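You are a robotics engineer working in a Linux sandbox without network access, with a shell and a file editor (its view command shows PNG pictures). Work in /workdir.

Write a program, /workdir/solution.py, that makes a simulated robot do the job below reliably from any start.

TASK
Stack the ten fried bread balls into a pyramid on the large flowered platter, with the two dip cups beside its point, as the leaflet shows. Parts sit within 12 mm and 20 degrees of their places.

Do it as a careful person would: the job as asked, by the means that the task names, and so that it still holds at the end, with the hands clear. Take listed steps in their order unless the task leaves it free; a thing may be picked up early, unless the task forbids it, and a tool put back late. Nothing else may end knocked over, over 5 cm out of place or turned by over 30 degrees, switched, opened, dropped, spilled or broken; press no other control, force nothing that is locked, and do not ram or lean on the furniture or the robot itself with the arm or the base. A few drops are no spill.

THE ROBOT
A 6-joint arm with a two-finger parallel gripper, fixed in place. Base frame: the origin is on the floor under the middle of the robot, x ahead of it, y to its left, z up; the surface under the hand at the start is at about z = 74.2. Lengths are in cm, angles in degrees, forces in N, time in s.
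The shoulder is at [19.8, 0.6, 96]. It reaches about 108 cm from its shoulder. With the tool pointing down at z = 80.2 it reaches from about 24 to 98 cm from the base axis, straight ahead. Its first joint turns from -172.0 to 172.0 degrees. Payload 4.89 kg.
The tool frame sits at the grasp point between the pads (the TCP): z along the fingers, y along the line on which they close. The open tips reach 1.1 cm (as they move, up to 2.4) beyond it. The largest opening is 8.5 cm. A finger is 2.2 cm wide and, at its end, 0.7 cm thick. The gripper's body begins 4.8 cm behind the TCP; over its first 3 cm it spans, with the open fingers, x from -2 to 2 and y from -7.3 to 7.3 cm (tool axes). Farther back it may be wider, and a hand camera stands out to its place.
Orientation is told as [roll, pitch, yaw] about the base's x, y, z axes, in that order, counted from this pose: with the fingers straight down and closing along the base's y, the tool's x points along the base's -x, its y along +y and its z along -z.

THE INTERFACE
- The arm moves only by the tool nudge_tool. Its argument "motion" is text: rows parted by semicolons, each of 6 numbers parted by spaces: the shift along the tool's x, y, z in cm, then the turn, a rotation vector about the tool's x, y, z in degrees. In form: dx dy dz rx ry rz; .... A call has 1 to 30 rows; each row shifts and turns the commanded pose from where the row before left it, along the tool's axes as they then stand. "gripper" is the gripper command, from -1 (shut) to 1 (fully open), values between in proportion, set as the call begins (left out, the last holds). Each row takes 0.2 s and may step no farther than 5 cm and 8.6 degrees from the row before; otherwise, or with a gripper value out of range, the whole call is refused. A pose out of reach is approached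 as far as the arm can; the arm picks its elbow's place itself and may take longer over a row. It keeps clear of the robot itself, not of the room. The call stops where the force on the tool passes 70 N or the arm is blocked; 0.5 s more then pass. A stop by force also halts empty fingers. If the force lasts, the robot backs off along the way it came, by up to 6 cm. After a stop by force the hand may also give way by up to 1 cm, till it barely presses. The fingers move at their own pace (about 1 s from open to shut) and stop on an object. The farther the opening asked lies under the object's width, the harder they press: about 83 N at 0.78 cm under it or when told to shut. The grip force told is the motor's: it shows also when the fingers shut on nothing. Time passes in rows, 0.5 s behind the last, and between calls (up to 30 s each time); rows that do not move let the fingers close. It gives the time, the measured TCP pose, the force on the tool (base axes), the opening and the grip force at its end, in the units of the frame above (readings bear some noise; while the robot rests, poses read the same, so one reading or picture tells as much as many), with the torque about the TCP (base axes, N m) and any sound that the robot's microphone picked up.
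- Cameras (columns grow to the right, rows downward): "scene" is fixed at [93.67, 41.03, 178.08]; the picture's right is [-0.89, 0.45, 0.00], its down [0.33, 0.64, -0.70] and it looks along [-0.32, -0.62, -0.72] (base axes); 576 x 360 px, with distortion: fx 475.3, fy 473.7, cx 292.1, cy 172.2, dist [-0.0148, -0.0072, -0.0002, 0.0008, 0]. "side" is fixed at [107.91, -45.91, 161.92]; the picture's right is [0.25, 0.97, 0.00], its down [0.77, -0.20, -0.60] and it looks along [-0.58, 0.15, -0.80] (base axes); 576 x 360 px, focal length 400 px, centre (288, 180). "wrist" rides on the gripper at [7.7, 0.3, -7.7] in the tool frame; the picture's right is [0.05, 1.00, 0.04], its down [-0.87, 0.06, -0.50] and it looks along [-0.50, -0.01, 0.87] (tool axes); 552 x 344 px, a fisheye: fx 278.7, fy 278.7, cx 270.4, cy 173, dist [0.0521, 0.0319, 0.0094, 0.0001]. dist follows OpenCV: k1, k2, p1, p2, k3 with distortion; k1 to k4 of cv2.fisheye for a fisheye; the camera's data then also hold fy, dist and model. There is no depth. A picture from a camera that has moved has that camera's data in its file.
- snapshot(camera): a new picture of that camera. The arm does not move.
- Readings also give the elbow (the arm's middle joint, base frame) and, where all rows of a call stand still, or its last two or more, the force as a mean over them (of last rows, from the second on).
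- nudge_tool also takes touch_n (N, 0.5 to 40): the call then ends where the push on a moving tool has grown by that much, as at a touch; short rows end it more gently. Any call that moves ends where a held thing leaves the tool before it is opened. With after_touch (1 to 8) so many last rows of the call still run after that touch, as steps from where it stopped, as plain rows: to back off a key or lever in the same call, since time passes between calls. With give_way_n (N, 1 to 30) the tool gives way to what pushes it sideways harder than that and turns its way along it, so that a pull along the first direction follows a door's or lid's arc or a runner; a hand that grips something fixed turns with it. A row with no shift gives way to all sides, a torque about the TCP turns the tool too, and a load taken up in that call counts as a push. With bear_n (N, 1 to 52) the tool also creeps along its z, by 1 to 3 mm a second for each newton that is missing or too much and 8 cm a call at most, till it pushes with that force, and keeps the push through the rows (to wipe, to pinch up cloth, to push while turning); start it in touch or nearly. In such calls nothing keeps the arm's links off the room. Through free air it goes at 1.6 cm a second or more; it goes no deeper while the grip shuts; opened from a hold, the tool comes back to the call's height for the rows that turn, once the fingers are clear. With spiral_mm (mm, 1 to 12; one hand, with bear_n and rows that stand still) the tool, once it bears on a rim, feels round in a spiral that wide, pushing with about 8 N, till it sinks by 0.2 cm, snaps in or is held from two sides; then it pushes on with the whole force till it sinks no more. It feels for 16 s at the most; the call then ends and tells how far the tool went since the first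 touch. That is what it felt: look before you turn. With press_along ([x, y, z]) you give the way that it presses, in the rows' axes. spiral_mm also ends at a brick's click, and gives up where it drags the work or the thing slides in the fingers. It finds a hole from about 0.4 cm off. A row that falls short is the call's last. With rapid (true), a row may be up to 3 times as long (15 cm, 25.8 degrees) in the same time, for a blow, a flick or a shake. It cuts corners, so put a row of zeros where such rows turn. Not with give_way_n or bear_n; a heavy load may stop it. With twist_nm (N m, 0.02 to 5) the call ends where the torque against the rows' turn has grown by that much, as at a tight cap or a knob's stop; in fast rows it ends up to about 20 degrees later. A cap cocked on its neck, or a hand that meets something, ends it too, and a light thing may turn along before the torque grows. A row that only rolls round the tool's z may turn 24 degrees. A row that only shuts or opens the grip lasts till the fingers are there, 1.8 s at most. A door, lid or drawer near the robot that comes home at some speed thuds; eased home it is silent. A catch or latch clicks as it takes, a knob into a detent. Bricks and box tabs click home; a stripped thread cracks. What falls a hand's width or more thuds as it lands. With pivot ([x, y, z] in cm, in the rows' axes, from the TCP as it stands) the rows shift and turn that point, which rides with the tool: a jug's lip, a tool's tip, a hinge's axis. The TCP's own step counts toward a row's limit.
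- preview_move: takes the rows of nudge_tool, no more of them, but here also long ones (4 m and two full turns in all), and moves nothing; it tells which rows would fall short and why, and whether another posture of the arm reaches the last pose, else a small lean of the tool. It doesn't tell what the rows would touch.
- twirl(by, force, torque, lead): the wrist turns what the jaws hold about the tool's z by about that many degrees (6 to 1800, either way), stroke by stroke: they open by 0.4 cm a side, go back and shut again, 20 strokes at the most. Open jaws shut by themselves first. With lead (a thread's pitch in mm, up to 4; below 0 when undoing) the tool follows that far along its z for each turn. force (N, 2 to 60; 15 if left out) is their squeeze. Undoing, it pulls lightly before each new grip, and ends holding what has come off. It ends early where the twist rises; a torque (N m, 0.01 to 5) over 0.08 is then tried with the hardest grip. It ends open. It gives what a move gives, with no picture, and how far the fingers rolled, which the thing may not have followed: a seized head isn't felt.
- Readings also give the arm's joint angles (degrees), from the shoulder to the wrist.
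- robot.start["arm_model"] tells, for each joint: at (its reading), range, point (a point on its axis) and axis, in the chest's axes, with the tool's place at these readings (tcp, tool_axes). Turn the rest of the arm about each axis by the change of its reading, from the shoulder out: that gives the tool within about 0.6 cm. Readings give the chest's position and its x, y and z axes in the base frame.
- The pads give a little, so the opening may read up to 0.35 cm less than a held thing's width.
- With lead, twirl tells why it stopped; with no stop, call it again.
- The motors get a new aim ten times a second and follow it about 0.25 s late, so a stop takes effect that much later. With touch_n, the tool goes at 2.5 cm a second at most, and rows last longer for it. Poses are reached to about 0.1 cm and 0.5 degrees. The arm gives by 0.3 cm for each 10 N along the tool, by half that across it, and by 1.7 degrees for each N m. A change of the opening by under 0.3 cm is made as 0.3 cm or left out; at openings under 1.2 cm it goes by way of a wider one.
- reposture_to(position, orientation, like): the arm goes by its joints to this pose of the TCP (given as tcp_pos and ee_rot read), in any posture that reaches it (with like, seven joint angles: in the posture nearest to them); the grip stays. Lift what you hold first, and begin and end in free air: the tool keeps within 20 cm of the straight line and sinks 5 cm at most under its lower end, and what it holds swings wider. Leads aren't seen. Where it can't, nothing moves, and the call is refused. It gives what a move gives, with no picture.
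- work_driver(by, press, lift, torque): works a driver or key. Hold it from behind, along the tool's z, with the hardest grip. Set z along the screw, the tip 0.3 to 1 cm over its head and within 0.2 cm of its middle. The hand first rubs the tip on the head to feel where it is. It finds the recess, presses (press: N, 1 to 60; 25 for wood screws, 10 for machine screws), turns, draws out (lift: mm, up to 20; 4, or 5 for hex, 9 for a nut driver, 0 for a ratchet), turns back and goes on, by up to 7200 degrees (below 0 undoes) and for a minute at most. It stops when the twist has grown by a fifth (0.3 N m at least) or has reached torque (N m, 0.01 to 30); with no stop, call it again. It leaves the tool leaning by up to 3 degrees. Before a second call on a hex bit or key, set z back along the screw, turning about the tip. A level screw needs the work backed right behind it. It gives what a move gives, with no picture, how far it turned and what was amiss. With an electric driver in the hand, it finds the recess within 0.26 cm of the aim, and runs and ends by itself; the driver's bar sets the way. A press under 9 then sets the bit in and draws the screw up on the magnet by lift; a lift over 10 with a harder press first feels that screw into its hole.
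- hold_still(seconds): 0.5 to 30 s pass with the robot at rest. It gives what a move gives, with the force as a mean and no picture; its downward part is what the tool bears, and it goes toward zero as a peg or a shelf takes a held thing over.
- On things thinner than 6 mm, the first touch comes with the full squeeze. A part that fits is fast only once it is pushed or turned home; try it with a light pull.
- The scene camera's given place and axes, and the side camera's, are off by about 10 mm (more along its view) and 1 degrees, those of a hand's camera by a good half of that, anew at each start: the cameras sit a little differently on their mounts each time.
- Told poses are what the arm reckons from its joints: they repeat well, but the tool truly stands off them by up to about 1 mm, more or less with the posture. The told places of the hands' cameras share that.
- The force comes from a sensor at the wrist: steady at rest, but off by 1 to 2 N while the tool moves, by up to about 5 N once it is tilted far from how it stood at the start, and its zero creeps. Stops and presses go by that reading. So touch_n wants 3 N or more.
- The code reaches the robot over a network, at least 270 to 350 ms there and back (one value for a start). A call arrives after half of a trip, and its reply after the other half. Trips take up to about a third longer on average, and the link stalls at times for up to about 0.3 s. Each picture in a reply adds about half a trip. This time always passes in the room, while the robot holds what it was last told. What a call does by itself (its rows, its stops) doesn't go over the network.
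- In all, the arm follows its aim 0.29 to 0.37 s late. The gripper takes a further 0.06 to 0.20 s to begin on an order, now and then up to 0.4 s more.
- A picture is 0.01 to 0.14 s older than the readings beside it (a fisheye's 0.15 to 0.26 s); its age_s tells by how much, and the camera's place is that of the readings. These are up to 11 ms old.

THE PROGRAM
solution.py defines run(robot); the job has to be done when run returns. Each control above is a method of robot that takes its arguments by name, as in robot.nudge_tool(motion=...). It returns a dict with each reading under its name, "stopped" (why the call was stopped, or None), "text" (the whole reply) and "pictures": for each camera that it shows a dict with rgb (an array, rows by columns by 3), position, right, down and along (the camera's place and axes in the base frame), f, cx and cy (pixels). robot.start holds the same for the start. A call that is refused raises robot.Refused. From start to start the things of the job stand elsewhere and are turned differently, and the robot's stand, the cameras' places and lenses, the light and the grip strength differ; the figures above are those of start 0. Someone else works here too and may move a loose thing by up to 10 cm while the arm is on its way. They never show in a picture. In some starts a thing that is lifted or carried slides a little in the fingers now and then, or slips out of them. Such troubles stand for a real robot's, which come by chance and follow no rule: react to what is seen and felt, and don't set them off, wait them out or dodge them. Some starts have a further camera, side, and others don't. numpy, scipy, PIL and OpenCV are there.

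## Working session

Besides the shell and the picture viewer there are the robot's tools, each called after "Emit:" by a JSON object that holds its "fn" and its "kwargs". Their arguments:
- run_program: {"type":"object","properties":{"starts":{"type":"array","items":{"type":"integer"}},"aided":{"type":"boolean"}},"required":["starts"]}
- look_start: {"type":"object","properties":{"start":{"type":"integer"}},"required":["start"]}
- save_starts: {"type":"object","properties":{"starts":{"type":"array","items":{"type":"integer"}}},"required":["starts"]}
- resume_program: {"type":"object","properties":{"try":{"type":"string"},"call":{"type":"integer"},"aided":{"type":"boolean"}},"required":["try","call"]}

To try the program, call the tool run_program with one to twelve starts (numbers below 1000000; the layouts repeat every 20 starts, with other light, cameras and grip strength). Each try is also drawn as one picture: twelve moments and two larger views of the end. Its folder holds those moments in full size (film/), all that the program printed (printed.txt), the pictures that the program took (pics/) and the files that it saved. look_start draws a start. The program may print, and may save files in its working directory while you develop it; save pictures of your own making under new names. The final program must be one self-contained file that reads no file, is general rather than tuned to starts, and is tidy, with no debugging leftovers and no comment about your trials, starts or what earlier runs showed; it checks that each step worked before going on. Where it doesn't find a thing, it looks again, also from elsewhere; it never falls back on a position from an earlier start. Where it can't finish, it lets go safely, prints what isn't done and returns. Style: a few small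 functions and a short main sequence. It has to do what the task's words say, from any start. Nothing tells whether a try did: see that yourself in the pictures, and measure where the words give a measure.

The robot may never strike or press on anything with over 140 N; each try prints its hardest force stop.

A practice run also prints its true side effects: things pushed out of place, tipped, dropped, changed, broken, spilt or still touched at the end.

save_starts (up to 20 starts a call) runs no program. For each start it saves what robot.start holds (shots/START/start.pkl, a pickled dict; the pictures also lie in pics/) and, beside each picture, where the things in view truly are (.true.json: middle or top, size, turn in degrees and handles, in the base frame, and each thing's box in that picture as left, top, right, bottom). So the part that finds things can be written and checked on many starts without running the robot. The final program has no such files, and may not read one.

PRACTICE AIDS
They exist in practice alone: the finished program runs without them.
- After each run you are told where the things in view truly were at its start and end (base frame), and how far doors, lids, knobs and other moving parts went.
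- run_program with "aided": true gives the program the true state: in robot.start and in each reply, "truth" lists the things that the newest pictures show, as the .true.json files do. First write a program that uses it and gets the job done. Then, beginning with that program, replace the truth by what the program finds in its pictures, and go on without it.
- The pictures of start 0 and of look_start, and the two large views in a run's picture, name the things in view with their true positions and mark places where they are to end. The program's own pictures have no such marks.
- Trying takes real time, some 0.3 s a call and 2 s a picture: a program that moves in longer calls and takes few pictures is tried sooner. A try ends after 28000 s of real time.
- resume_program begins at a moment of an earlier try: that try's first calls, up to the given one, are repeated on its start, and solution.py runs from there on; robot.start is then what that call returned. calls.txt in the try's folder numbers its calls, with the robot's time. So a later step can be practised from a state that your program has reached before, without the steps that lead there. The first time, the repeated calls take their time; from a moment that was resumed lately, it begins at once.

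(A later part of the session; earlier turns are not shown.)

```bash
cd /workdir; ls runs; for d in runs/0{08,09,1}*; do echo $d; grep -E "inhand|MOVED|cup|stopped" $d/log.txt | tr -s ' ' | cut -c1-140; done
```

```text
002_start1
003_start7
004_start0
006_start18
007_start18
008_start1
008_start12
008_start16
008_start20
008_start23
008_start5
runs/008_start1
0 inhand [ 0. 0. -0.1] 1 [-0.07 -0.03 0. ] 0 [ 0.03 0.07 -0.1 ] w (3.92, 1.9) 3.92 1.6
1 inhand [ 0. -0.1 0. ] 0 [-0.15 0.03 0. ] 0 [-0.05 0.03 0.1 ] w (3.89, 2.8) 3.89 2.1
2 inhand [ 0. -0.1 0. ] 0 [-0.15 -0.01 -0.1 ] 0 [-0.05 -0.01 0. ] w (3.92, 2.1) 3.92 1.5
3 inhand [ 0. 0. -0.2] 1 [-0.07 0.04 -0.3 ] 0 [-0.07 0.14 -0.2 ] w (3.72, 3.8) 3.72 2.5
4 inhand [ 0. 0. -0.2] 1 [-0.07 0. -0.1 ] 0 [ 0.03 0. -0.1 ] w (3.89, 2.9) 3.89 2.5
5 inhand [ 0. 0.1 -0.1] 1 [-0.23 0.05 -0.1 ] 0 [-0.03 0.05 -0.1 ] w (3.92, 1.9) 3.92 2.3
6 inhand [ 0. 0. -0.28] 0 [ 0.1 0.1 -0.18] 0 [-0.1 -0. -0.18] w (3.76, 3.7) 3.76 2.7
7 inhand [ 0. 0. -0.08] 0 [ 0. 0.13 -0.08] 0 [-0.1 0.03 0.02] w (3.89, 2.6) 3.89 2.7
8 inhand [ 0. 0. -0.08] 1 [ 0.02 0.05 -0.08] 0 [-0.08 0.05 0.02] w (3.92, 2.0) 3.92 1.7
9 inhand [-0.1 0. -0.18] 0 [-0.02 0.06 -0.18] 0 [-0.02 0.06 -0.16] w (3.89, 2.5) 3.89 2.5
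cup [4.1, 4.1, 2.8] 0.05 4.12 0.0
cup [4.1, 4.1, 2.8] -0.27 4.04 16.1
inhand (array([ 50.9, -10.6, 76.7]), 0) [ 50.82 -10.71 78.3 ]
cup [4.1, 4.1, 2.8] 0.05 4.2 0.1
cup [4.1, 4.1, 2.8] -0.27 4.0 16.3
cup [4.1, 4.1, 2.8] -0.58 4.0 22.3
inhand (array([54.5, 0. , 76.5]), 0) [54.54 0.11 78.3 ]
runs/008_start12
0 inhand [-0.1 0. 0. ] 1 [-0.08 -0.08 0. ] 1 [ 0.02 -0.08 0.1 ] w (4.31, 2.6) 4.31 2.6
1 inhand [ 0. 0.1 -0.1] 1 [-0.1 -0.11 0. ] 1 [-0.1 -0.21 -0.1 ] w (4.19, 4.3) 4.19 4.6
2 inhand [0. 0. 0.] 0 [-0.08 -0. 0.1 ] 1 [ 0.02 -0.1 0. ] w (4.19, 4.0) 4.15 3.5
3 inhand [-0.1 0. 0. ] 0 [ 0.03 -0.07 0.1 ] 1 [ 0.03 -0.07 0. ] w (4.28, 1.8) 4.28 1.7
4 inhand [0. 0. 0.] 1 [ 0. -0.09 0.1 ] 0 [ 0. -0.09 0.1 ] w (4.25, 5.0) 4.19 4.0
5 inhand [ 0. 0. -0.1] 0 [ 0.1 -0.23 -0.1 ] 1 [ 0.1 -0.23 -0.1 ] w (4.19, 4.3) 4.19 4.7
6 inhand [ 0. -0.1 -0. ] 0 [-0.01 -0.05 -0. ] 0 [-0.01 -0.05 -0. ] w (4.15, 2.9) 4.15 3.3
7 inhand [ 0. -0.1 -0.2] 0 [-0.03 -0.06 -0. ] 0 [ 0.07 -0.06 -0. ] w (4.19, 3.8) 4.19 4.4
8 inhand [-0.1 0. -0. ] 0 [ 0.07 -0.08 -0. ] 0 [-0.03 -0.28 -0. ] w (4.19, 3.1) 4.19 3.1
9 inhand [-0.1 0. -0. ] 0 [-0.05 0.07 -0. ] 0 [ 0.05 -0.03 -0. ] w (4.31, 0.7) 4.31 1.3
cup [4.5, 4.5, 3.1] 0.05 4.59 0.1
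cup [4.5, 4.5, 3.1] -0.27 4.4 4.6
inhand (array([ 54. , -29.8, 75.3]), 0) [ 54.03 -29.7 78.1 ]
stopped stopped in row 5: the held thing left the tool; the commanded pose is now the measured one
stopped stopped in row 4: the held thing left the tool; the commanded pose is now the measured one
stopped stopped in row 4: the held thing left the tool; the commanded pose is now the measured one
cup [4.5, 4.5, 3.1] 0.05 4.59 0.1
cup [4.5, 4.5, 3.1] -0.27 4.43 17.6
cup [4.5, 4.5, 3.1] -0.58 4.43 26.9
inhand (array([ 65.6, -25.5, 76.2]), 0) [ 65.68 -25.46 78.1 ]
runs/008_start16
0 inhand [-0.1 0. -0.1] 0 [-0.04 -0. 0. ] 0 [0.06 0.1 0. ] w (3.96, 3.2) 3.96 3.5
1 inhand [0. 0. 0.] 0 [0.03 0. 0. ] 0 [0.03 0. 0.1 ] w (4.09, 0.7) 4.09 0.9
2 inhand [0. 0. 0.] 0 [ 0.13 -0.05 0. ] 1 [ 0.03 -0.05 0. ] w (4.0, 1.9) 4.0 1.3
3 inhand [ 0. 0. -0.1] 1 [0.07 0.04 0. ] 0 [0.07 0.04 0. ] w (4.0, 2.7) 4.0 2.4
4 inhand [0. 0.1 0.1] 0 [ 0.05 -0.04 0.1 ] 0 [ 0.05 -0.04 0.1 ] w (4.09, 3.8) 4.09 1.3
5 inhand [0. 0. 0.] 0 [ 0.1 -0.05 0.1 ] 0 [-0. 0.05 0.1 ] w (4.03, 2.4) 4.03 1.5
6 inhand [ 0. 0. -0.04] 0 [ 0.06 0.06 -0.04] 0 [0.06 0.06 0.06] w (4.0, 1.7) 4.0 1.7
7 inhand [-0.1 0. -0.14] 0 [-0.05 0.02 -0.04] 0 [-0.05 0.02 -0.04] w (3.96, 2.9) 3.96 2.7
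8 inhand [ 0. 0. -0.14] 0 [ 0.02 -0.03 -0.04] 0 [ 0.02 -0.03 -0.04] w (3.92, 2.9) 3.92 3.3
9 inhand [0. 0. 0.16] 0 [-0.06 0.08 0.26] 0 [ 0.04 -0.02 0.02] w (4.03, 0.2) 4.09 1.2
cup [4.3, 4.3, 2.9] 0.05 4.36 0.1
cup [4.3, 4.3, 2.9] -0.27 4.19 5.6
stopped stopped in row 3: the held thing left the tool; the commanded pose is now the measured one
inhand (array([ 24.1, -39.5, 75.8]), 0) [ 46.6 -36.19 79.1 ]
cup [4.3, 4.3, 2.9] 0.05 4.39 0.0
cup [4.3, 4.3, 2.9] -0.27 4.16 5.2
cup [4.3, 4.3, 2.9] -0.58 4.16 35.8
inhand (array([ 57.2, -30.8, 77.3]), 0) [ 57.19 -30.79 79.1 ]
runs/008_start20
0 inhand [ 0. 0. -0.2] 1 [-0.02 -0.09 -0.1 ] 0 [-0.02 -0.09 -0.1 ] w (4.0, 2.0) 4.0 1.3
1 inhand [ 0. 0. -0.1] 0 [-0.01 0.05 -0.1 ] 0 [-0.11 -0.05 0. ] w (4.05, 2.0) 4.05 1.2
2 inhand [ 0. 0. -0.1] 1 [ 0.09 -0.07 -0.1 ] 0 [-0.01 -0.07 0. ] w (4.07, 2.0) 4.07 1.8
3 inhand [ 0. 0. -0.2] 0 [-0.02 0.1 -0.2 ] 2 [ 0.18 0.1 -0.2 ] w (4.0, 2.2) 4.0 1.8
4 inhand [-0.1 0.1 -0.1] 1 [-0.12 0.13 0. ] 0 [-0.12 0.13 -0.1 ] w (4.07, 1.2) 4.07 1.0
5 inhand [0. 0. 0.] 0 [-0.1 -0.04 0. ] 0 [ 0. -0.04 0. ] w (4.12, 1.0) 4.07 0.1
6 inhand [ 0. -0.1 -0.14] 0 [-0.05 -0.09 -0.04] 0 [-0.15 0.01 -0.04] w (4.05, 1.5) 4.05 0.9
7 inhand [-0.1 0. -0.14] 1 [-0.05 0.03 -0.14] 0 [-0.05 0.03 -0.04] w (4.05, 0.6) 4.05 0.7
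stopped stopped in row 4: the held thing left the tool; the commanded pose is now the measured one
8 inhand [ 0.1 0. -0.04] 0 [-0.04 0.05 0.06] 0 [-0.04 0.05 -0.04] w (4.07, 0.4) 4.07 0.9
9 inhand [ 0. 0. -0.24] 0 [-0.08 0.03 -0.14] 0 [ 0.02 0.13 -0.18] w (4.05, 2.6) 4.05 1.4
cup [4.3, 4.3, 2.9] 0.05 4.39 0.0
cup [4.3, 4.3, 2.9] -0.27 4.28 16.9
inhand (array([ 46.3, -36.2, 77.2]), 0) [ 46.17 -36.05 78.9 ]
cup [4.3, 4.3, 2.9] 0.05 4.32 0.1
cup [4.3, 4.3, 2.9] -0.27 4.21 17.3
cup [4.3, 4.3, 2.9] -0.58 4.21 24.2
inhand (array([ 57.5, -39.5, 77.2]), 0) [ 57.59 -39.54 78.9 ]
runs/008_start23
0 inhand [-0.1 0.1 -0.2] 0 [-0.12 0.1 -0.1 ] 0 [-0.02 0.1 0. ] w (4.32, 1.9) 4.32 1.5
1 inhand [ 0. 0. -0.2] 0 [-0.04 -0.06 -0.2 ] 0 [ 0.06 0.04 -0.1 ] w (4.32, 2.4) 4.32 2.4
2 inhand [0. 0. 0.] 0 [-0.05 -0.09 0. ] 0 [-0.05 0.01 0.1 ] w (4.52, 0.7) 4.52 0.4
3 inhand [ 0. -0.1 -0.2] 0 [-0.03 -0.22 0. ] 0 [-0.03 -0.12 -0.2 ] w (4.36, 2.4) 4.36 2.0
4 inhand [ 0. -0.1 -0.1] 0 [-0.02 0.13 -0.1 ] 0 [-0.02 0.03 0. ] w (4.48, 1.4) 4.48 0.6
5 inhand [0. 0. 0.] 0 [0.03 0.05 0. ] 0 [-0.07 0.05 0. ] w (4.44, 1.0) 4.44 1.2
6 inhand [0. 0. 0.04] 0 [-0.03 -0.03 0.04] 0 [-0.03 -0.03 0.04] w (4.4, 1.2) 4.4 1.4
7 inhand [ 0.1 0. -0.06] 0 [ 0.07 -0.01 0.04] 1 [ 0.07 -0.01 -0.06] w (4.52, 0.8) 4.52 1.0
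8 inhand [0. 0. 0.04] 0 [-0.15 0. 0.04] 0 [-0.05 0. 0.04] w (4.52, 0.9) 4.52 1.2
9 inhand [-0.1 0. -0.16] 0 [-0.04 0.05 -0.06] 0 [-0.14 0.05 -0.12] w (4.32, 2.3) 4.32 1.7
cup [4.8, 4.8, 3.2] 0.05 4.92 0.1
cup [4.8, 4.8, 3.2] -0.27 4.72 31.2
inhand (array([ 41.6, -39.3, 76.2]), 0) [ 41.52 -39.33 78.2 ]
cup [4.8, 4.8, 3.2] 0.05 4.84 0.1
cup [4.8, 4.8, 3.2] -0.27 4.72 31.4
cup [4.8, 4.8, 3.2] -0.58 4.72 19.8
inhand (array([ 47. , -27.4, 76.2]), 1) [ 46.88 -27.3 78.2 ]
runs/008_start5
0 inhand [ 0. -0.1 -0.2] 1 [-0.02 -0.05 -0.1 ] 0 [-0.02 -0.05 -0.1 ] w (4.22, 1.7) 4.15 2.4
1 inhand [ 0. 0. -0.1] 0 [-0.08 -0.09 -0.1 ] 1 [0.02 0.01 0. ] w (4.22, 1.7) 4.22 1.4
2 inhand [ 0. -0.1 -0.2] 1 [-0.03 0.07 -0.1 ] 0 [ 0.07 -0.03 -0.1 ] w (4.22, 2.0) 4.15 1.8
3 inhand [ 0. 0. -0.1] 1 [ 0.03 -0.09 0. ] 1 [ 0.03 0.01 -0.1 ] w (4.15, 1.2) 4.15 1.1
4 inhand [-0.1 0. 0. ] 0 [-0.07 -0.01 0. ] 0 [-0.07 -0.01 -0.1 ] w (4.22, 1.4) 4.22 0.9
5 inhand [ 0.1 -0.1 0. ] 0 [-0.1 0.03 -0.1 ] 0 [-0.1 0.13 0. ] w (4.28, 0.4) 4.28 0.8
6 inhand [-0.1 0. -0. ] 0 [-0.04 -0.02 -0.1 ] 1 [-0.04 0.08 -0. ] w (4.15, 1.0) 4.15 1.2
7 inhand [ 0. 0. -0.2] 0 [ 0.01 0.02 -0.1 ] 0 [ 0.11 0.02 -0.2 ] w (4.22, 1.9) 4.22 1.7
8 inhand [ 0.1 0. -0.2] 0 [-0.1 0.03 -0.2 ] 0 [-0. 0.03 -0.2 ] w (4.15, 2.5) 4.11 1.9
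9 inhand [ 0. 0. -0.1] 0 [ 0.09 -0.06 -0.1 ] 0 [-0.01 -0.06 -0.1 ] w (4.15, 1.7) 4.15 1.9
cup [4.6, 4.6, 3.1] 0.05 4.62 0.2
cup [4.6, 4.6, 3.1] -0.27 4.52 5.4
inhand (array([65.2, 3.7, 75.3]), 0) [ 49.76 -25.84 78.7 ]
cup [4.6, 4.6, 3.1] 0.05 4.69 0.0
cup [4.6, 4.6, 3.1] -0.27 4.52 10.5
cup [4.6, 4.6, 3.1] -0.58 4.52 33.2
inhand (array([ 59.6, -18. , 76.8]), 0) [ 59.57 -17.9 78.7 ]
runs/009*
runs/01*grep: runs/009*/log.txt: No such file or directory
grep: runs/01*/log.txt: No such file or directory
```

```bash
cd /workdir
cat > dev/data.py <<'E'
import pickle,glob,numpy as np
def load(run,n): return pickle.load(open(f'runs/{run}/{n}.pkl','rb'))
def things(r,nm):
    T=r['truth']; T=T['things'] if isinstance(T,dict) else T
    return [t for t in T if nm in t['name']]
def cen(r,nm='bread ball'): return np.array([t['centre'] for t in things(r,nm)]).reshape(-1,3)
RUNS=['006_start18']+[f'008_start{s}' for s in (1,23,20,12,16,5)]
E
python3 - <<'E'
import sys;sys.path.insert(0,'dev')
from data import *
from cam import *
np.set_printoptions(precision=2)
for run in ('008_start16','008_start1'):
    fin=cen(load(run,'end3')); c=fin.mean(0); z0=fin[:,2].min()
    for n in ['checka5','checka6','checka7','checka8','hover9','after9','checka9','end0','end3']:
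        B=cen(load(run,n)); d=np.linalg.norm(B[:,:2]-c[:2],axis=1); k=d<9
        print(run,n,np.sort(d[k&(B[:,2]<z0+1)]),np.sort(d[k&(B[:,2]>z0+1)]),np.sort(B[k&(B[:,2]>z0+1),2]-z0))
ims=[load(r,n)['pictures']['wrist']['rgb'] for r,n in zip(RUNS[1:],['survey0','survey2','survey1','checka7','high7','high4'])]
Image.fromarray(np.vstack([np.hstack(ims[i*3:i*3+3]) for i in range(2)])).save('dev/z.jpg',quality=85)
E
grep -A1 -E "^[6-9] inhand" runs/008_start16/log.txt runs/008_start1/log.txt | grep dz
```

```text
008_start16 checka5 [2.45 2.56 2.62 5.09 5.19 5.2 ] [] []
008_start16 checka6 [2.45 2.69 2.72 5.09 5.19 5.26] [2.59] [3.5]
008_start16 checka7 [2.54 2.65 2.72 5.09 5.26 5.29] [2.58 2.59] [3.5 3.5]
008_start16 checka8 [2.54 2.65 2.72 5.22 5.26 5.29] [2.59 2.63 2.69] [3.5 3.5 3.5]
008_start16 hover9 [2.54 2.65 2.72 5.22 5.26 5.29] [0.07 2.59 2.63 2.69] [3.5 3.5 3.5 7.6]
008_start16 after9 [2.68 2.69 2.72 5.59 5.62 5.63] [0.07 2.82 2.85 2.88] [3.4 3.4 3.4 6.6]
008_start16 checka9 [2.68 2.69 2.72 5.59 5.62 5.63] [0.07 2.82 2.85 2.88] [3.4 3.4 3.4 6.6]
008_start16 end0 [2.68 2.69 2.72 5.59 5.62 5.63] [0.07 2.82 2.85 2.88] [3.4 3.4 3.4 6.6]
008_start16 end3 [2.68 2.69 2.72 5.59 5.62 5.63] [0.07 2.82 2.85 2.88] [3.4 3.4 3.4 6.6]
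008_start1 checka5 [2.43 2.48 2.53 4.92 5.02 5.14] [] []
008_start1 checka6 [2.43 2.57 2.74 4.92 5.02 5.14] [2.57] [3.3]
008_start1 checka7 [2.55 2.57 2.74 4.92 5.02 5.14] [2.43 2.57] [3.3 3.3]
008_start1 checka8 [2.55 2.74 2.76 4.92 5.11 5.36] [2.43 2.55 2.69] [3.2 3.2 3.3]
008_start1 hover9 [2.55 2.74 2.76 4.92 5.11 5.36] [0.06 2.43 2.55 2.69] [3.2 3.2 3.3 7.1]
008_start1 after9 [2.74 2.75 2.76 5.34 5.36 5.46] [0.16 2.64 2.69 2.77] [3.1 3.2 3.2 6.4]
008_start1 checka9 [2.74 2.75 2.76 5.34 5.36 5.46] [0.16 2.64 2.69 2.77] [3.1 3.2 3.2 6.4]
008_start1 end0 [2.74 2.75 2.76 5.34 5.36 5.46] [0.16 2.64 2.69 2.77] [3.1 3.2 3.2 6.3]
008_start1 end3 [2.74 2.75 2.76 5.34 5.36 5.46] [0.16 2.64 2.69 2.77] [3.1 3.2 3.2 6.3]
runs/008_start16/log.txt-   dz 0.15 [0.16, 0.38, 1.93] 0.05929086869269895
runs/008_start16/log.txt-   dz 0.15 [0.29, 0.39, 2.75] 0.07929086869269497
runs/008_start16/log.txt-   dz 0.15 [0.44, 0.7, 1.82] 0.07929086869269497
runs/008_start16/log.txt-   dz -0.15 [0.01, 0.38, 0.46, 0.7, 1.15] -0.031418262614607784
runs/008_start1/log.txt-   dz 0.30 [0.87, 1.42] -0.011349949313952834
runs/008_start1/log.txt-   dz 0.15 [-0.33, -0.17, 1.24] 0.08865005068602727
runs/008_start1/log.txt-   dz 0.15 [-0.26, -0.41, 1.3] 0.028650050686039208
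runs/008_start1/log.txt-   dz 0.15 [0.79, 1.08, 1.14] 0.04730010137205909
```

View /workdir/dev/z.jpg

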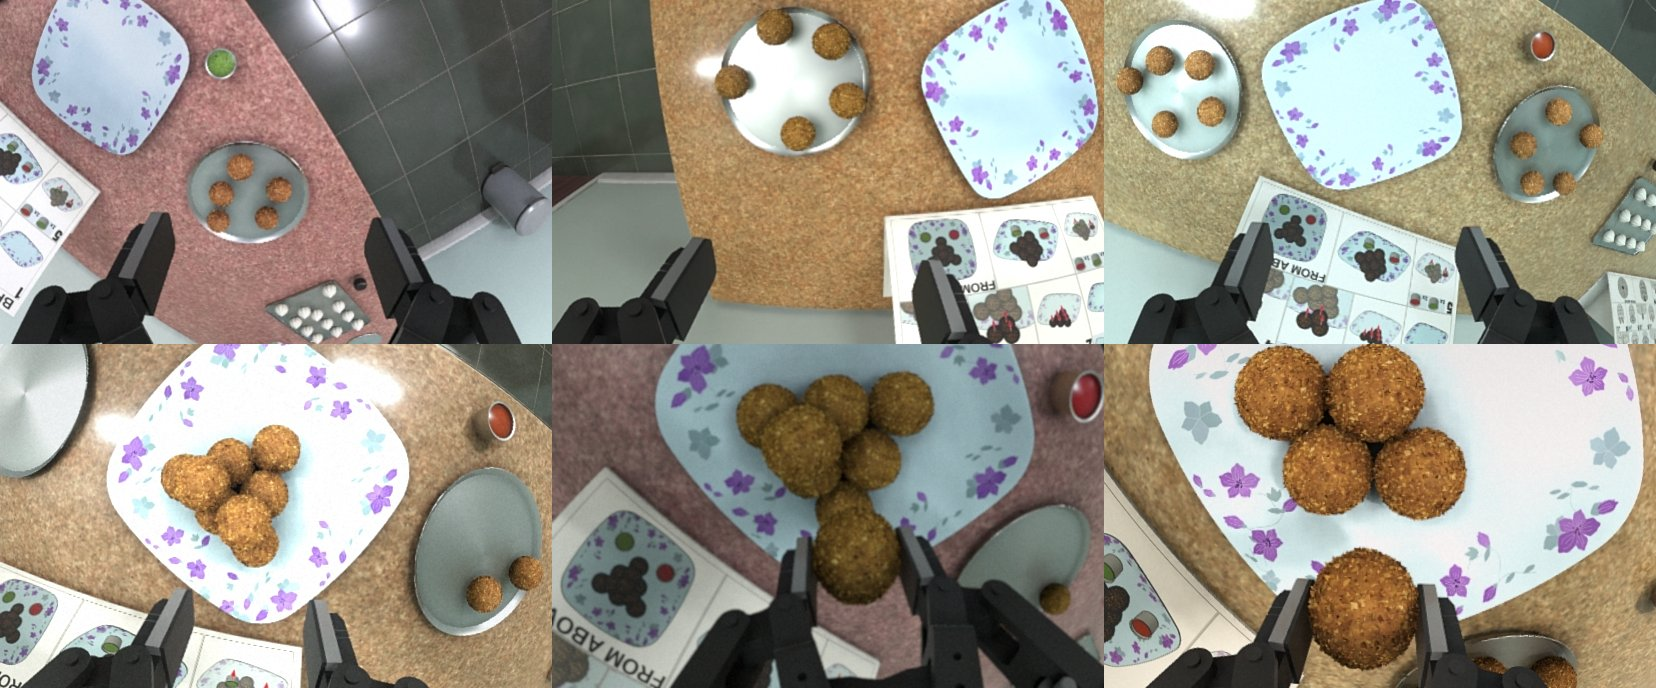

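```bash
cd /workdir
cat > dev/vis.py <<'E'
import cv2
import numpy as np
from scipy.ndimage import gaussian_filter1d, map_coordinates
from scipy.optimize import least_squares, minimize
from scipy.spatial.transform import Rotation
from numpy.linalg import norm
UP = np.array([0.0, 0.0, 1.0])

def unit(v):
    return v / norm(v, axis=-1, keepdims=True)

class View:
    def __init__(self, picture, mount=np.zeros(6)):
        self.picture = picture
        axes = np.array([picture["right"], picture["down"], picture["along"]], float)
        self.origin = np.array(picture["position"], float) + mount[:3] @ axes
        self.axes = Rotation.from_rotvec(mount[3:], degrees=True).as_matrix() @ axes
        self.lens = np.array([[picture["f"], 0, picture["cx"]], [0, picture.get("fy", picture["f"]), picture["cy"]], [0, 0, 1.0]])
        self.dist = np.array(picture.get("dist", np.zeros(5)), float)
        self.fisheye = picture.get("model") == "fisheye"
        self.maps={}

    def pixels(self, points):
        q = (points - self.origin) @ self.axes.T
        off = np.maximum(norm(q[..., :2], axis=-1), 1e-9)
        t = np.arctan2(off, q[..., 2])
        if self.fisheye:
            bent = t * np.polyval([*self.dist[::-1], 1], t * t)
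        else:
            t = np.tan(np.minimum(t, 1.0))
            bent = t * np.polyval([*self.dist[[4, 1, 0]], 1], t * t)
        return q[..., :2] * (bent / off)[..., None] * self.lens.diagonal()[:2] + self.lens[:2, 2]

    def rays(self, pixels):
        undistort = cv2.fisheye.undistortPoints if self.fisheye else cv2.undistortPoints
        flat = undistort(np.array(pixels, float).reshape(-1, 1, 2), self.lens, self.dist)[:, 0]
        return unit(np.c_[flat, np.ones(len(flat))] @ self.axes)

    def sample(self, image, points, outside=np.nan):
        uv = self.pixels(points)
        return map_coordinates(image, [uv[..., 1], uv[..., 0]], order=1, cval=outside)

    def tint(self, name):
        if name not in self.maps:
            rgb=cv2.GaussianBlur(self.picture["rgb"].astype(np.float32),(0,0),.8)
            r,g,b=np.log(rgb+8).transpose(2,0,1)
            self.maps.update(ball=r-b-2*np.maximum(0,r-g-.62)-4*np.maximum(0,g-r),red=r-g-.5*np.maximum(g-b,0),green=np.minimum(3*(g-r)+.15,g-b),rg=r-g,gb=g-b,lum=g)
        return self.maps[name]

SPOKES=np.exp(2j*np.pi*np.arange(60)/60)
def fit_circle(points, tolerance):
    rows, sums = np.c_[2*points, np.ones(len(points))], (points**2).sum(1)
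    picks = np.random.default_rng(0).integers(len(points), size=(150, 3))
    fits = (np.linalg.pinv(rows[picks]) @ sums[picks][..., None])[..., 0]
    for _ in range(3):
        radii = np.sqrt(np.abs(fits[:, 2] + (fits[:, :2]**2).sum(1)))
        misses = np.abs(norm(points - fits[:, None, :2], axis=2) - radii[:, None])
        best = np.argmin(np.minimum(misses, tolerance).sum(1)+99*(np.abs(radii-1)>.25))
        on = misses[best] < tolerance
        middle, radius = fits[best, :2], radii[best]
        fits = np.linalg.lstsq(rows[on], sums[on], rcond=None)[0][None]
    return middle, radius, on.sum()

def trace(view, kind, centre, radius):
    """-> centre, radius, share"""
    for reach in (.45, .2):
        normal = unit(view.origin - centre) if kind == "ball" else UP
        u = unit(np.cross(normal, view.axes[1]))
        plane = radius * np.array([u, np.cross(normal, u)])
        grid = np.arange(.88 - reach, 1.12 + reach, .01)[:, None] * SPOKES
        grid = np.stack([grid.real, grid.imag], -1)
        profile = view.sample(view.tint(kind), centre + grid @ plane)
        pixel = norm(centre - view.origin) / view.lens[0, 0] / radius
        slope = np.nan_to_num(gaussian_filter1d(profile, 2.5, axis=0, order=1))
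        k, s = slope[12:-12].argmin(0) + 12, np.arange(len(SPOKES))
        inner = np.median(np.nan_to_num(profile[0]))
        edge = (profile[k - 12, s] - profile[k + 12, s] > .15) & (profile[k + 12, s] < inner - .15)
        if edge.sum() < 12:
            return None
        middle, size, count = fit_circle(grid[k, s][edge], max(.04, .8 * pixel))
        centre, radius = centre + middle @ plane, radius * size
    return centre, radius, count / len(SPOKES)

def at_height(view, centre, radius, z):
    k=(z-view.origin[2])/(centre[2]-view.origin[2])
    return view.origin+k*(centre-view.origin), radius*k

def spot(view, kind, z, radius):
    tint=cv2.medianBlur(view.tint(kind),5)
    tried, found = [], []
    for level in np.arange(1.5,.2,-.12):
        depth=cv2.distanceTransform((tint>level).astype(np.uint8),cv2.DIST_L2,5)
        rows,cols=np.nonzero((depth>4)&(depth==cv2.dilate(depth,np.ones((11,11)))))
        if not len(rows): continue
        for ray,d in zip(view.rays(np.c_[cols,rows]),depth[rows,cols]):
            if ray[2]>-.5: continue
            reach=(z-view.origin[2])/ray[2]; guess=view.origin+reach*ray
            if not .55<d*reach/view.lens[0,0]/radius<1.3 or any(norm(guess-t)<.3*radius for t in tried) or any(norm(guess-f[0])<radius for f in found): continue
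            tried.append(guess)
            t=trace(view,kind,guess,radius)
            if t:
                c,r=at_height(view,t[0],t[1],z)
                if t[2]>=.4 and .8<r/radius<1.22 and not any(norm(c-f[0])<radius for f in found): found.append((c,r,t[2]))
    return found
E
cat > dev/t1.py <<'E'
import sys,time;sys.path.insert(0,'dev')
from data import *
from vis import *
np.set_printoptions(precision=2,suppress=True,linewidth=170)
def inner(v,c,r):
    g=np.stack([SPOKES.real,SPOKES.imag,0*SPOKES.real],-1)*r
    P=c+np.r_[g*.25,g*.5]
    return np.array([np.nanmedian(v.sample(v.tint(k),P)) for k in('rg','gb','lum')])
for run in RUNS:
    names=[f'survey{k}' for k in range(3)]+[f'cal{k}' for k in range(5)]+['platter']
    rs=[load(run,n) for n in names]
    for kind,nm,z,r in (('ball','bread ball',76.6,2.2),('red','tomato',76.7,1.9),('green','mint',76.7,1.9)):
        T=np.unique(np.vstack([cen(q,nm) for q in rs]),axis=0); cnt=np.zeros(len(T),int); sh=[];rr=[];cols=[];t0=time.time()
        for n,q in zip(names,rs):
            v=View(q['pictures']['wrist'])
            for c,rad,s in spot(v,kind,z,r):
                d=norm(T[:,:2]-c[:2],axis=1)
                if d.min()<2.5: cnt[d.argmin()]+=1; sh.append(s); rr.append(rad); cols.append(inner(v,c,rad))
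                elif s>.5: print('    FALSE',kind,n,c[:2],'r %.2f share %.2f'%(rad,s),inner(v,c,rad))
        print(run,kind,cnt,'share',np.percentile(sh,[0,20,50]),'r',np.percentile(rr,[0,50,100]),np.min(cols,0),np.max(cols,0),'%.1fs'%((time.time()-t0)/9))
E
python3 dev/t1.py > dev/o.txt; grep -v FALSE dev/o.txt; grep -c FALSE dev/o.txt; grep FALSE dev/o.txt | shuf -n 30 --random-source=dev/vis.py | sort
```

```text
006_start18 ball [8 8 9 8 8 4 3 3 3 3] share [0.4  0.78 0.93] r [1.92 2.13 2.22] [0.31 1.01 4.21] [0.39 1.5  4.89] 0.1s
006_start18 red [3] share [0.77 0.81 0.87] r [1.86 1.88 1.88] [1.05 0.05 4.01] [1.32 0.05 4.3 ] 0.0s
006_start18 green [1] share [0.73 0.73 0.73] r [1.98 1.98 1.98] [-0.2   0.78  5.02] [-0.2   0.78  5.02] 0.0s
008_start1 ball [7 7 8 8 8 3 3 3 3 3] share [0.57 0.71 0.85] r [1.95 2.03 2.38] [0.31 0.22 4.47] [0.39 0.4  4.87] 0.1s
008_start1 red [2] share [0.5  0.6  0.75] r [1.75 1.76 1.76] [ 0.76 -0.1   4.25] [ 0.87 -0.08  4.35] 0.0s
008_start1 green [3] share [1. 1. 1.] r [2.23 2.24 2.24] [-0.23  0.51  5.1 ] [-0.2   0.6   5.15] 0.0s
008_start23 ball [7 6 6 8 8 3 3 3 3 3] share [0.53 0.7  0.82] r [2.22 2.32 2.58] [0.28 0.54 4.45] [0.32 0.68 4.86] 0.1s
008_start23 red [1] share [0.53 0.53 0.53] r [2.02 2.02 2.02] [0.84 0.17 4.19] [0.84 0.17 4.19] 0.0s
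008_start23 green [1] share [0.75 0.75 0.75] r [2.21 2.21 2.21] [-0.28  0.65  5.  ] [-0.28  0.65  5.  ] 0.0s
008_start20 ball [7 8 8 8 8 3 3 3 3 3] share [0.53 0.81 0.95] r [2.08 2.3  2.42] [0.2  0.33 4.65] [0.28 0.49 5.14] 0.1s
008_start20 red [3] share [0.92 0.92 0.93] r [1.88 1.89 1.89] [0.66 0.41 4.47] [0.71 0.45 4.55] 0.0s
3
    FALSE ball survey0 [ 59.27 -16.54] r 1.84 share 0.95 [0.71 0.46 4.56]
    FALSE ball survey0 [ 76.72 -58.23] r 2.42 share 0.52 [0.17 0.19 3.96]
    FALSE ball survey2 [ 77.82 -53.7 ] r 1.99 share 0.58 [0.16 0.18 3.98]Traceback (most recent call last):
  File "/workdir/dev/t1.py", line 20, in <module>
    print(run,kind,cnt,'share',np.percentile(sh,[0,20,50]),'r',np.percentile(rr,[0,50,100]),np.min(cols,0),np.max(cols,0),'%.1fs'%((time.time()-t0)/9))
                               ~~~~~~~~~~~~~^^^^^^^^^^^^^^
    return _quantile_unchecked(
        a, q, axis, out, overwrite_input, method, keepdims, weights)
    return _ureduce(a,
                    func=_quantile_ureduce_func,
    ...<5 lines>...
                    overwrite_input=overwrite_input,
                    method=method)
    r = func(a, **kwargs)
    result = _quantile(arr,
                       quantiles=q,
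    ...<2 lines>...
                       out=out,
                       weights=wgt)
    slices_having_nans = np.isnan(arr[-1, ...])
                                  ~~~^^^^^^^^^
IndexError: index -1 is out of bounds for axis 0 with size 0
```

```bash
cd /workdir && sed -i "s/^        print(run,kind,cnt/        if not sh: print(run,kind,'NONE',T); continue\n        print(run,kind,cnt/" dev/t1.py && python3 dev/t1.py | tail -n +14; python3 - <<'E'
import sys;sys.path.insert(0,'dev')
from data import *
from vis import *
from PIL import Image
rows=[]
for n,nm in (('cuphighmint','mint'),('cupabovemint','mint'),('cuphightoma','toma'),('cupabovetoma','toma'),('end1','toma')):
    ims=[]
    for run in RUNS:
        r=load(run,n);v=View(r['pictures']['wrist']);c=v.pixels(cen(r,nm)[0]+[0,0,1])
        ims.append(cv2.resize(cv2.getRectSubPix(v.picture['rgb'],(110,110),tuple(map(float,c))),None,fx=2,fy=2))
    rows.append(np.hstack(ims))
Image.fromarray(np.vstack(rows)).save('dev/z.jpg',quality=88)
E
```

```text
008_start20 red [3] share [0.92 0.92 0.93] r [1.88 1.89 1.89] [0.66 0.41 4.47] [0.71 0.45 4.55] 0.0s
008_start20 green NONE [[ 24.1 -44.   75.6]]
    FALSE ball survey0 [68.08 -4.69] r 1.91 share 1.00 [0.77 0.48 4.47]
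    FALSE ball survey1 [68.16 -4.53] r 1.80 share 0.55 [0.74 0.45 4.38]
008_start12 ball [8 8 8 8 8 3 3 3 3 3] share [0.6  0.72 0.78] r [2.14 2.25 2.57] [0.26 0.38 4.48] [0.36 0.58 5.2 ] 0.1s
008_start12 red [3] share [1. 1. 1.] r [1.93 1.93 1.96] [0.73 0.42 4.34] [0.77 0.48 4.47] 0.0s
008_start12 green [2] share [0.6  0.61 0.62] r [1.93 1.95 1.96] [-0.25  0.47  5.1 ] [-0.25  0.51  5.22] 0.0s
008_start16 ball [7 7 7 8 8 3 3 3 3 3] share [0.57 0.69 0.75] r [1.92 2.19 2.47] [0.21 0.48 4.13] [0.26 0.69 4.63] 0.0s
008_start16 red [1] share [0.75 0.75 0.75] r [1.8 1.8 1.8] [ 1.03 -0.09  4.01] [ 1.03 -0.09  4.01] 0.0s
008_start16 green [1] share [0.67 0.67 0.67] r [1.99 1.99 1.99] [-0.29  0.74  4.67] [-0.29  0.74  4.67] 0.0s
008_start5 ball [8 8 8 8 8 3 3 2 3 3] share [0.52 0.93 0.97] r [2.2  2.33 2.38] [0.35 0.48 4.31] [0.42 0.67 4.92] 0.1s
008_start5 red [4] share [0.62 0.73 0.84] r [2.04 2.06 2.08] [0.96 0.06 4.21] [1.07 0.08 4.3 ] 0.0s
008_start5 green [2] share [0.75 0.76 0.78] r [2.17 2.18 2.2 ] [-0.24  0.86  5.05] [-0.24  0.88  5.14] 0.0s
```

View /workdir/dev/z.jpg

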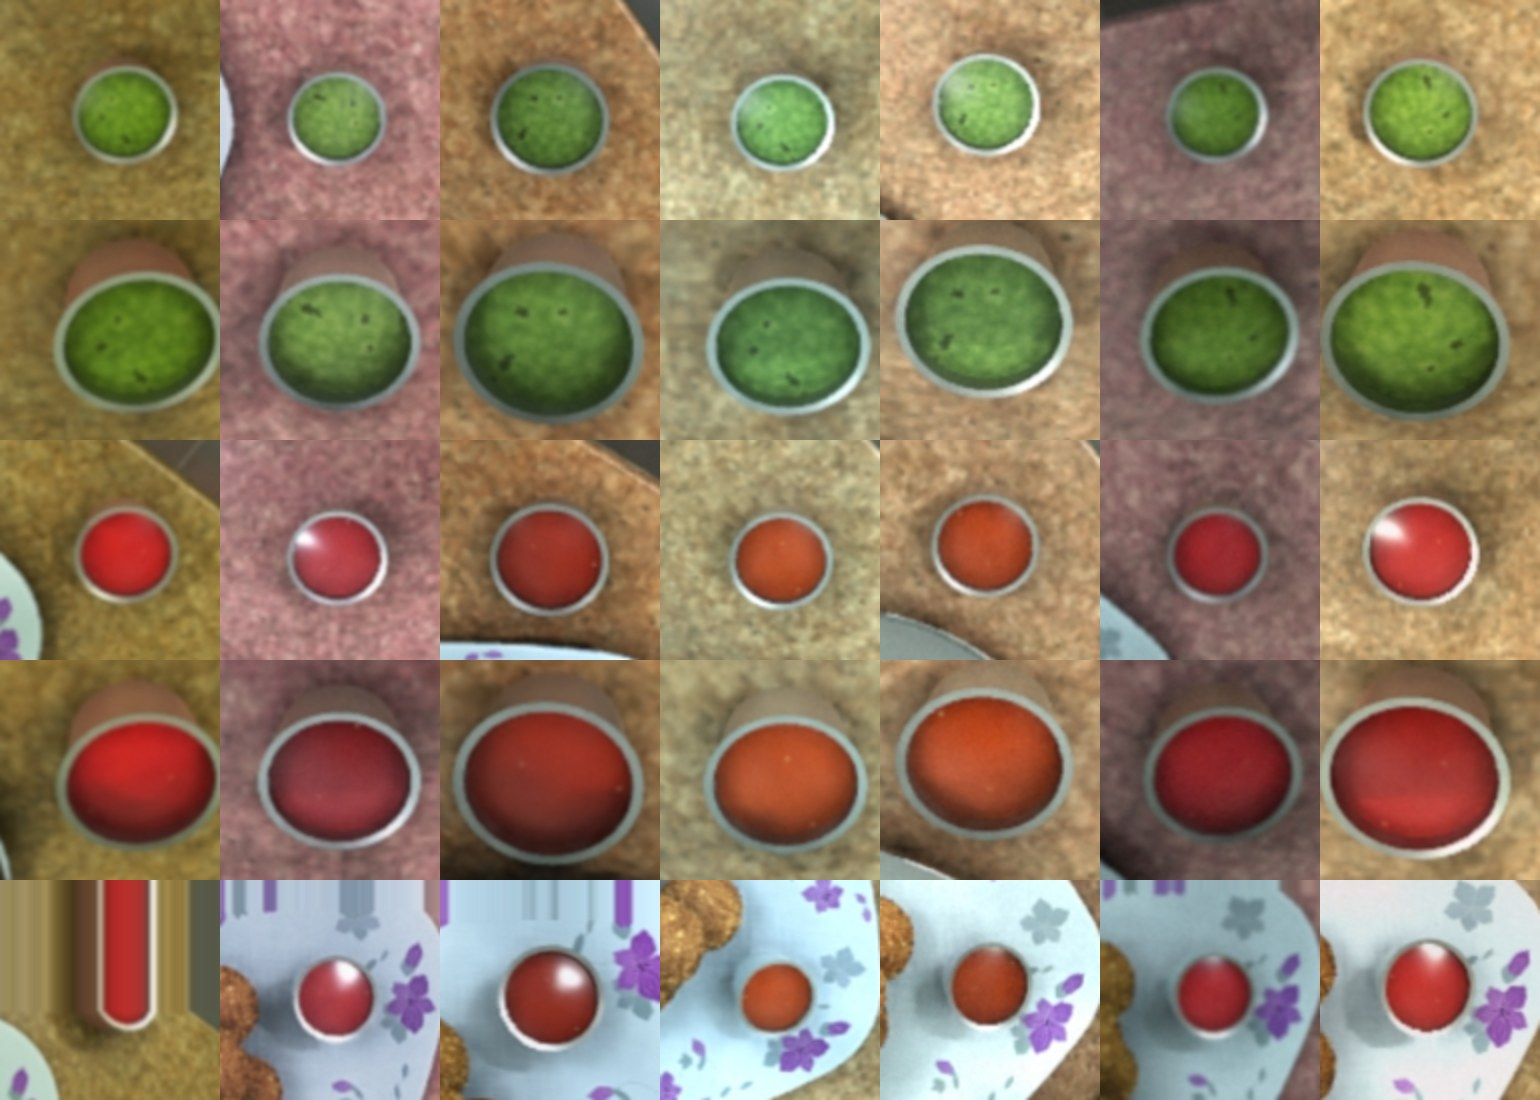

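```bash
cd /workdir && python3 - <<'E'
s=open('dev/vis.py').read()
a=s.index("    def tint(self");b=s.index("SPOKES=")
s=s[:a]+'''    def tint(self, name):
        if name not in self.maps:
            rgb=cv2.GaussianBlur(self.picture["rgb"].astype(np.float32),(0,0),.8)
            r,g,b=np.log(rgb+8).transpose(2,0,1)
            self.maps.update(ball=r-b,red=r-g,green=1.5*g-.5*r-b,rg=r-g,gb=g-b,lum=g)
        return self.maps[name]

'''+s[b:]
s=s.replace("edge = (profile[k - 12, s] - profile[k + 12, s] > .15) & (profile[k + 12, s] < inner - .15)",
 "outer = np.min([profile[k + j, s] for j in (6, 12)], 0)\n        edge = outer < np.minimum(profile[k - 12, s], inner) - max(.15, .22 * inner)")
open('dev/vis.py','w').write(s)
E
cat > dev/t2.py <<'E'
import sys,time;sys.path.insert(0,'dev')
from data import *
from vis import *
np.set_printoptions(precision=2,suppress=True,linewidth=170)
M={}
for run in RUNS:
    names=[f'survey{k}' for k in range(3)]+[f'cal{k}' for k in range(5)]+['platter']
    rs=[load(run,n) for n in names]; pics=[q['pictures']['wrist'] for q in rs]
    T=np.unique(np.vstack([cen(q) for q in rs[:3]]),axis=0); D=things(rs[0],'bread ball')[0]['size'][0]
    W=things(load(run,'end1'),'flowered')[0]['size'][0]
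    obs=[]
    for p in pics:
        v=View(p); o=[]
        for c,r,s in spot(v,'ball',76.6,2.2):
            d=norm(T[:,:2]-c[:2],axis=1)
            if d.min()<2.5 and s>.6: o.append((d.argmin(),*v.pixels(c),s,r/norm(c-v.origin)))
        obs.append(np.array(o).reshape(-1,5))
    def res(x):
        P=np.c_[x[7:].reshape(-1,2),np.full(len(T),x[6])]
        return np.concatenate([(View(p,x[:6]).pixels(P[o[:,0].astype(int)])-o[:,1:3]).ravel() for p,o in zip(pics,obs)]+[x[:6]*.3])
    f=least_squares(res,np.r_[np.zeros(6),76.6,T[:,:2].ravel()+.5],loss='soft_l1',f_scale=.4)
    x=f.x;P=np.c_[x[7:].reshape(-1,2),np.full(len(T),x[6])]
    rad=np.concatenate([np.sin(np.arctan(o[:,4]))*norm(P[o[:,0].astype(int)]-View(p,x[:6]).origin,axis=1) for p,o in zip(pics[3:8],obs[3:8])])
    print(run,'mount',x[:6],'rms %.2f'%f.fun.std(),'err',(P-T).mean(0),np.abs(P-T).max(0),'D %.3f true %.1f  W*.163 %.3f ratio %.4f'%(2*np.median(rad),D,W*.163,2*np.median(rad)/W))
    M[run]=(x[:6],x[6],np.median(rad))
    e=[]
    for i in range(10):
        q=load(run,f'above{i}');v=View(q['pictures']['wrist'],x[:6]);B=cen(q)
        for c,r,s in spot(v,'ball',x[6],np.median(rad)):
            d=norm(B-c,axis=1)
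            if norm(c-v.origin)<19: e.append([*(c-B[d.argmin()])[:2],2*r/W,s])
    e=np.array(e); print('    above',len(e),e.mean(0),e.std(0),np.abs(e[:,:2]).max(),e[:,3].min(),'ratio %.4f'%np.median(e[:,2]))
    for n,k,nm in (('cuphighmint','green','mint'),('cupabovemint','green','mint'),('cuphightoma','red','toma'),('cupabovetoma','red','toma')):
        q=load(run,n);v=View(q['pictures']['wrist'],x[:6]);t=things(q,nm)[0];c0=np.r_[t['centre'][:2],t['foot_top_z'][1]]
        print('   ',[((c-c0)[:2].round(2).tolist(),round(2*r/W,3).item(),round(s,2).item()) for c,r,s in spot(v,k,c0[2],.44*D) if norm(c-c0)<2],end='')
    print('  top-zb %.3f'%((c0[2]-x[6])/D))
pickle.dump(M,open('dev/mounts.pkl','wb'))
E
python3 dev/t2.py
```

```text
006_start18 mount [-0.85 -0.51  0.15  0.66 -0.4  -0.43] rms 0.25 err [ 0.04  0.06 -0.2 ] [0.1  0.16 0.2 ] D 4.521 true 4.5  W*.163 4.482 ratio 0.1644
    above 11 [0.02 0.09 0.17 0.92] [0.06 0.04 0.   0.05] 0.15865298968207497 0.8333333333333334 ratio 0.1700
    [([-0.11, 0.1], 0.144, 1.0)]    [([-0.09, 0.15], 0.146, 1.0)]    [([-0.13, 0.1], 0.143, 1.0)]    [([-0.14, 0.13], 0.147, 1.0)]  top-zb 0.157
008_start1 mount [-0.18 -0.19 -0.46  0.02  0.34  0.18] rms 0.17 err [ 0.03 -0.09 -0.15] [0.08 0.19 0.15] D 4.218 true 4.1  W*.163 4.108 ratio 0.1674
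    above 12 [ 0.05 -0.03  0.17  0.98] [0.05 0.04 0.   0.04] 0.1292095691807944 0.8833333333333333 ratio 0.1722
    [([0.03, -0.03], 0.147, 1.0)]    [([0.07, -0.02], 0.149, 1.0)]    [([-0.04, -0.05], 0.145, 0.93)]    [([-0.0, -0.04], 0.148, 1.0)]  top-zb 0.135
008_start23 mount [ 0.11 -0.26 -0.42  0.08  0.28  0.22] rms 0.19 err [-0.01 -0.   -0.26] [0.17 0.04 0.26] D 4.861 true 4.7  W*.163 4.727 ratio 0.1676
    above 11 [0.01 0.04 0.17 0.99] [0.04 0.03 0.   0.01] 0.07672768058158397 0.95 ratio 0.1725
    [([-0.06, 0.03], 0.146, 1.0)]    [([-0.08, 0.03], 0.148, 0.95)]    [([-0.05, 0.01], 0.146, 1.0)]    [([-0.06, 0.05], 0.147, 1.0)]  top-zb 0.183
008_start20 mount [-0.26 -0.33 -0.59 -0.04  0.64 -0.61] rms 0.24 err [-0.06 -0.05 -0.21] [0.12 0.08 0.21] D 4.424 true 4.3  W*.163 4.287 ratio 0.1682
    above 10 [-0.03  0.    0.17  0.99] [0.04 0.03 0.   0.02] 0.087421897780942 0.95 ratio 0.1721
    [([-0.01, 0.01], 0.146, 1.0)]    [([0.0, 0.04], 0.148, 1.0)]    [([-0.12, -0.01], 0.145, 1.0)]    [([-0.1, -0.02], 0.148, 1.0)]  top-zb 0.141
008_start12 mount [ 0.25  0.36  0.39 -0.43  0.15 -0.14] rms 0.24 err [-0.05  0.05 -0.21] [0.17 0.15 0.21] D 4.628 true 4.5  W*.163 4.450 ratio 0.1695
    above 16 [-1.36  1.5   0.17  0.89] [3.13 3.22 0.01 0.17] 11.40177207480788 0.4666666666666667 ratio 0.1719
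    [([-0.13, 0.14], 0.146, 1.0)]    [([-0.13, 0.2], 0.147, 1.0)]    [([-0.14, 0.0], 0.145, 1.0)]    [([-0.17, 0.08], 0.147, 1.0)]  top-zb 0.159
008_start16 mount [-0.27 -0.11 -0.52  0.09  0.05  0.02] rms 0.24 err [-0.04  0.   -0.19] [0.1  0.06 0.19] D 4.297 true 4.3  W*.163 4.271 ratio 0.1640
    above 11 [-0.03  0.03  0.17  0.98] [0.04 0.03 0.   0.04] 0.0896053250883142 0.8666666666666667 ratio 0.1697
    [([-0.1, 0.02], 0.143, 1.0)]    [([-0.07, 0.07], 0.144, 1.0)]    [([-0.06, 0.06], 0.142, 1.0)]    [([-0.05, 0.1], 0.145, 1.0)]  top-zb 0.160
008_start5 mount [ 0.42 -0.04  0.54 -0.    0.03 -0.01] rms 0.17 err [ 0.01  0.05 -0.26] [0.08 0.08 0.26] D 4.682 true 4.5  W*.163 4.531 ratio 0.1684
    above 10 [0.04 0.05 0.17 0.99] [0.03 0.03 0.   0.01] 0.10592029478313947 0.9666666666666667 ratio 0.1725
    [([-0.03, 0.05], 0.146, 1.0)]    [([-0.0, 0.06], 0.148, 1.0)]    [([-0.03, 0.07], 0.146, 0.92)]    [([-0.01, 0.11], 0.148, 1.0)]  top-zb 0.169
```

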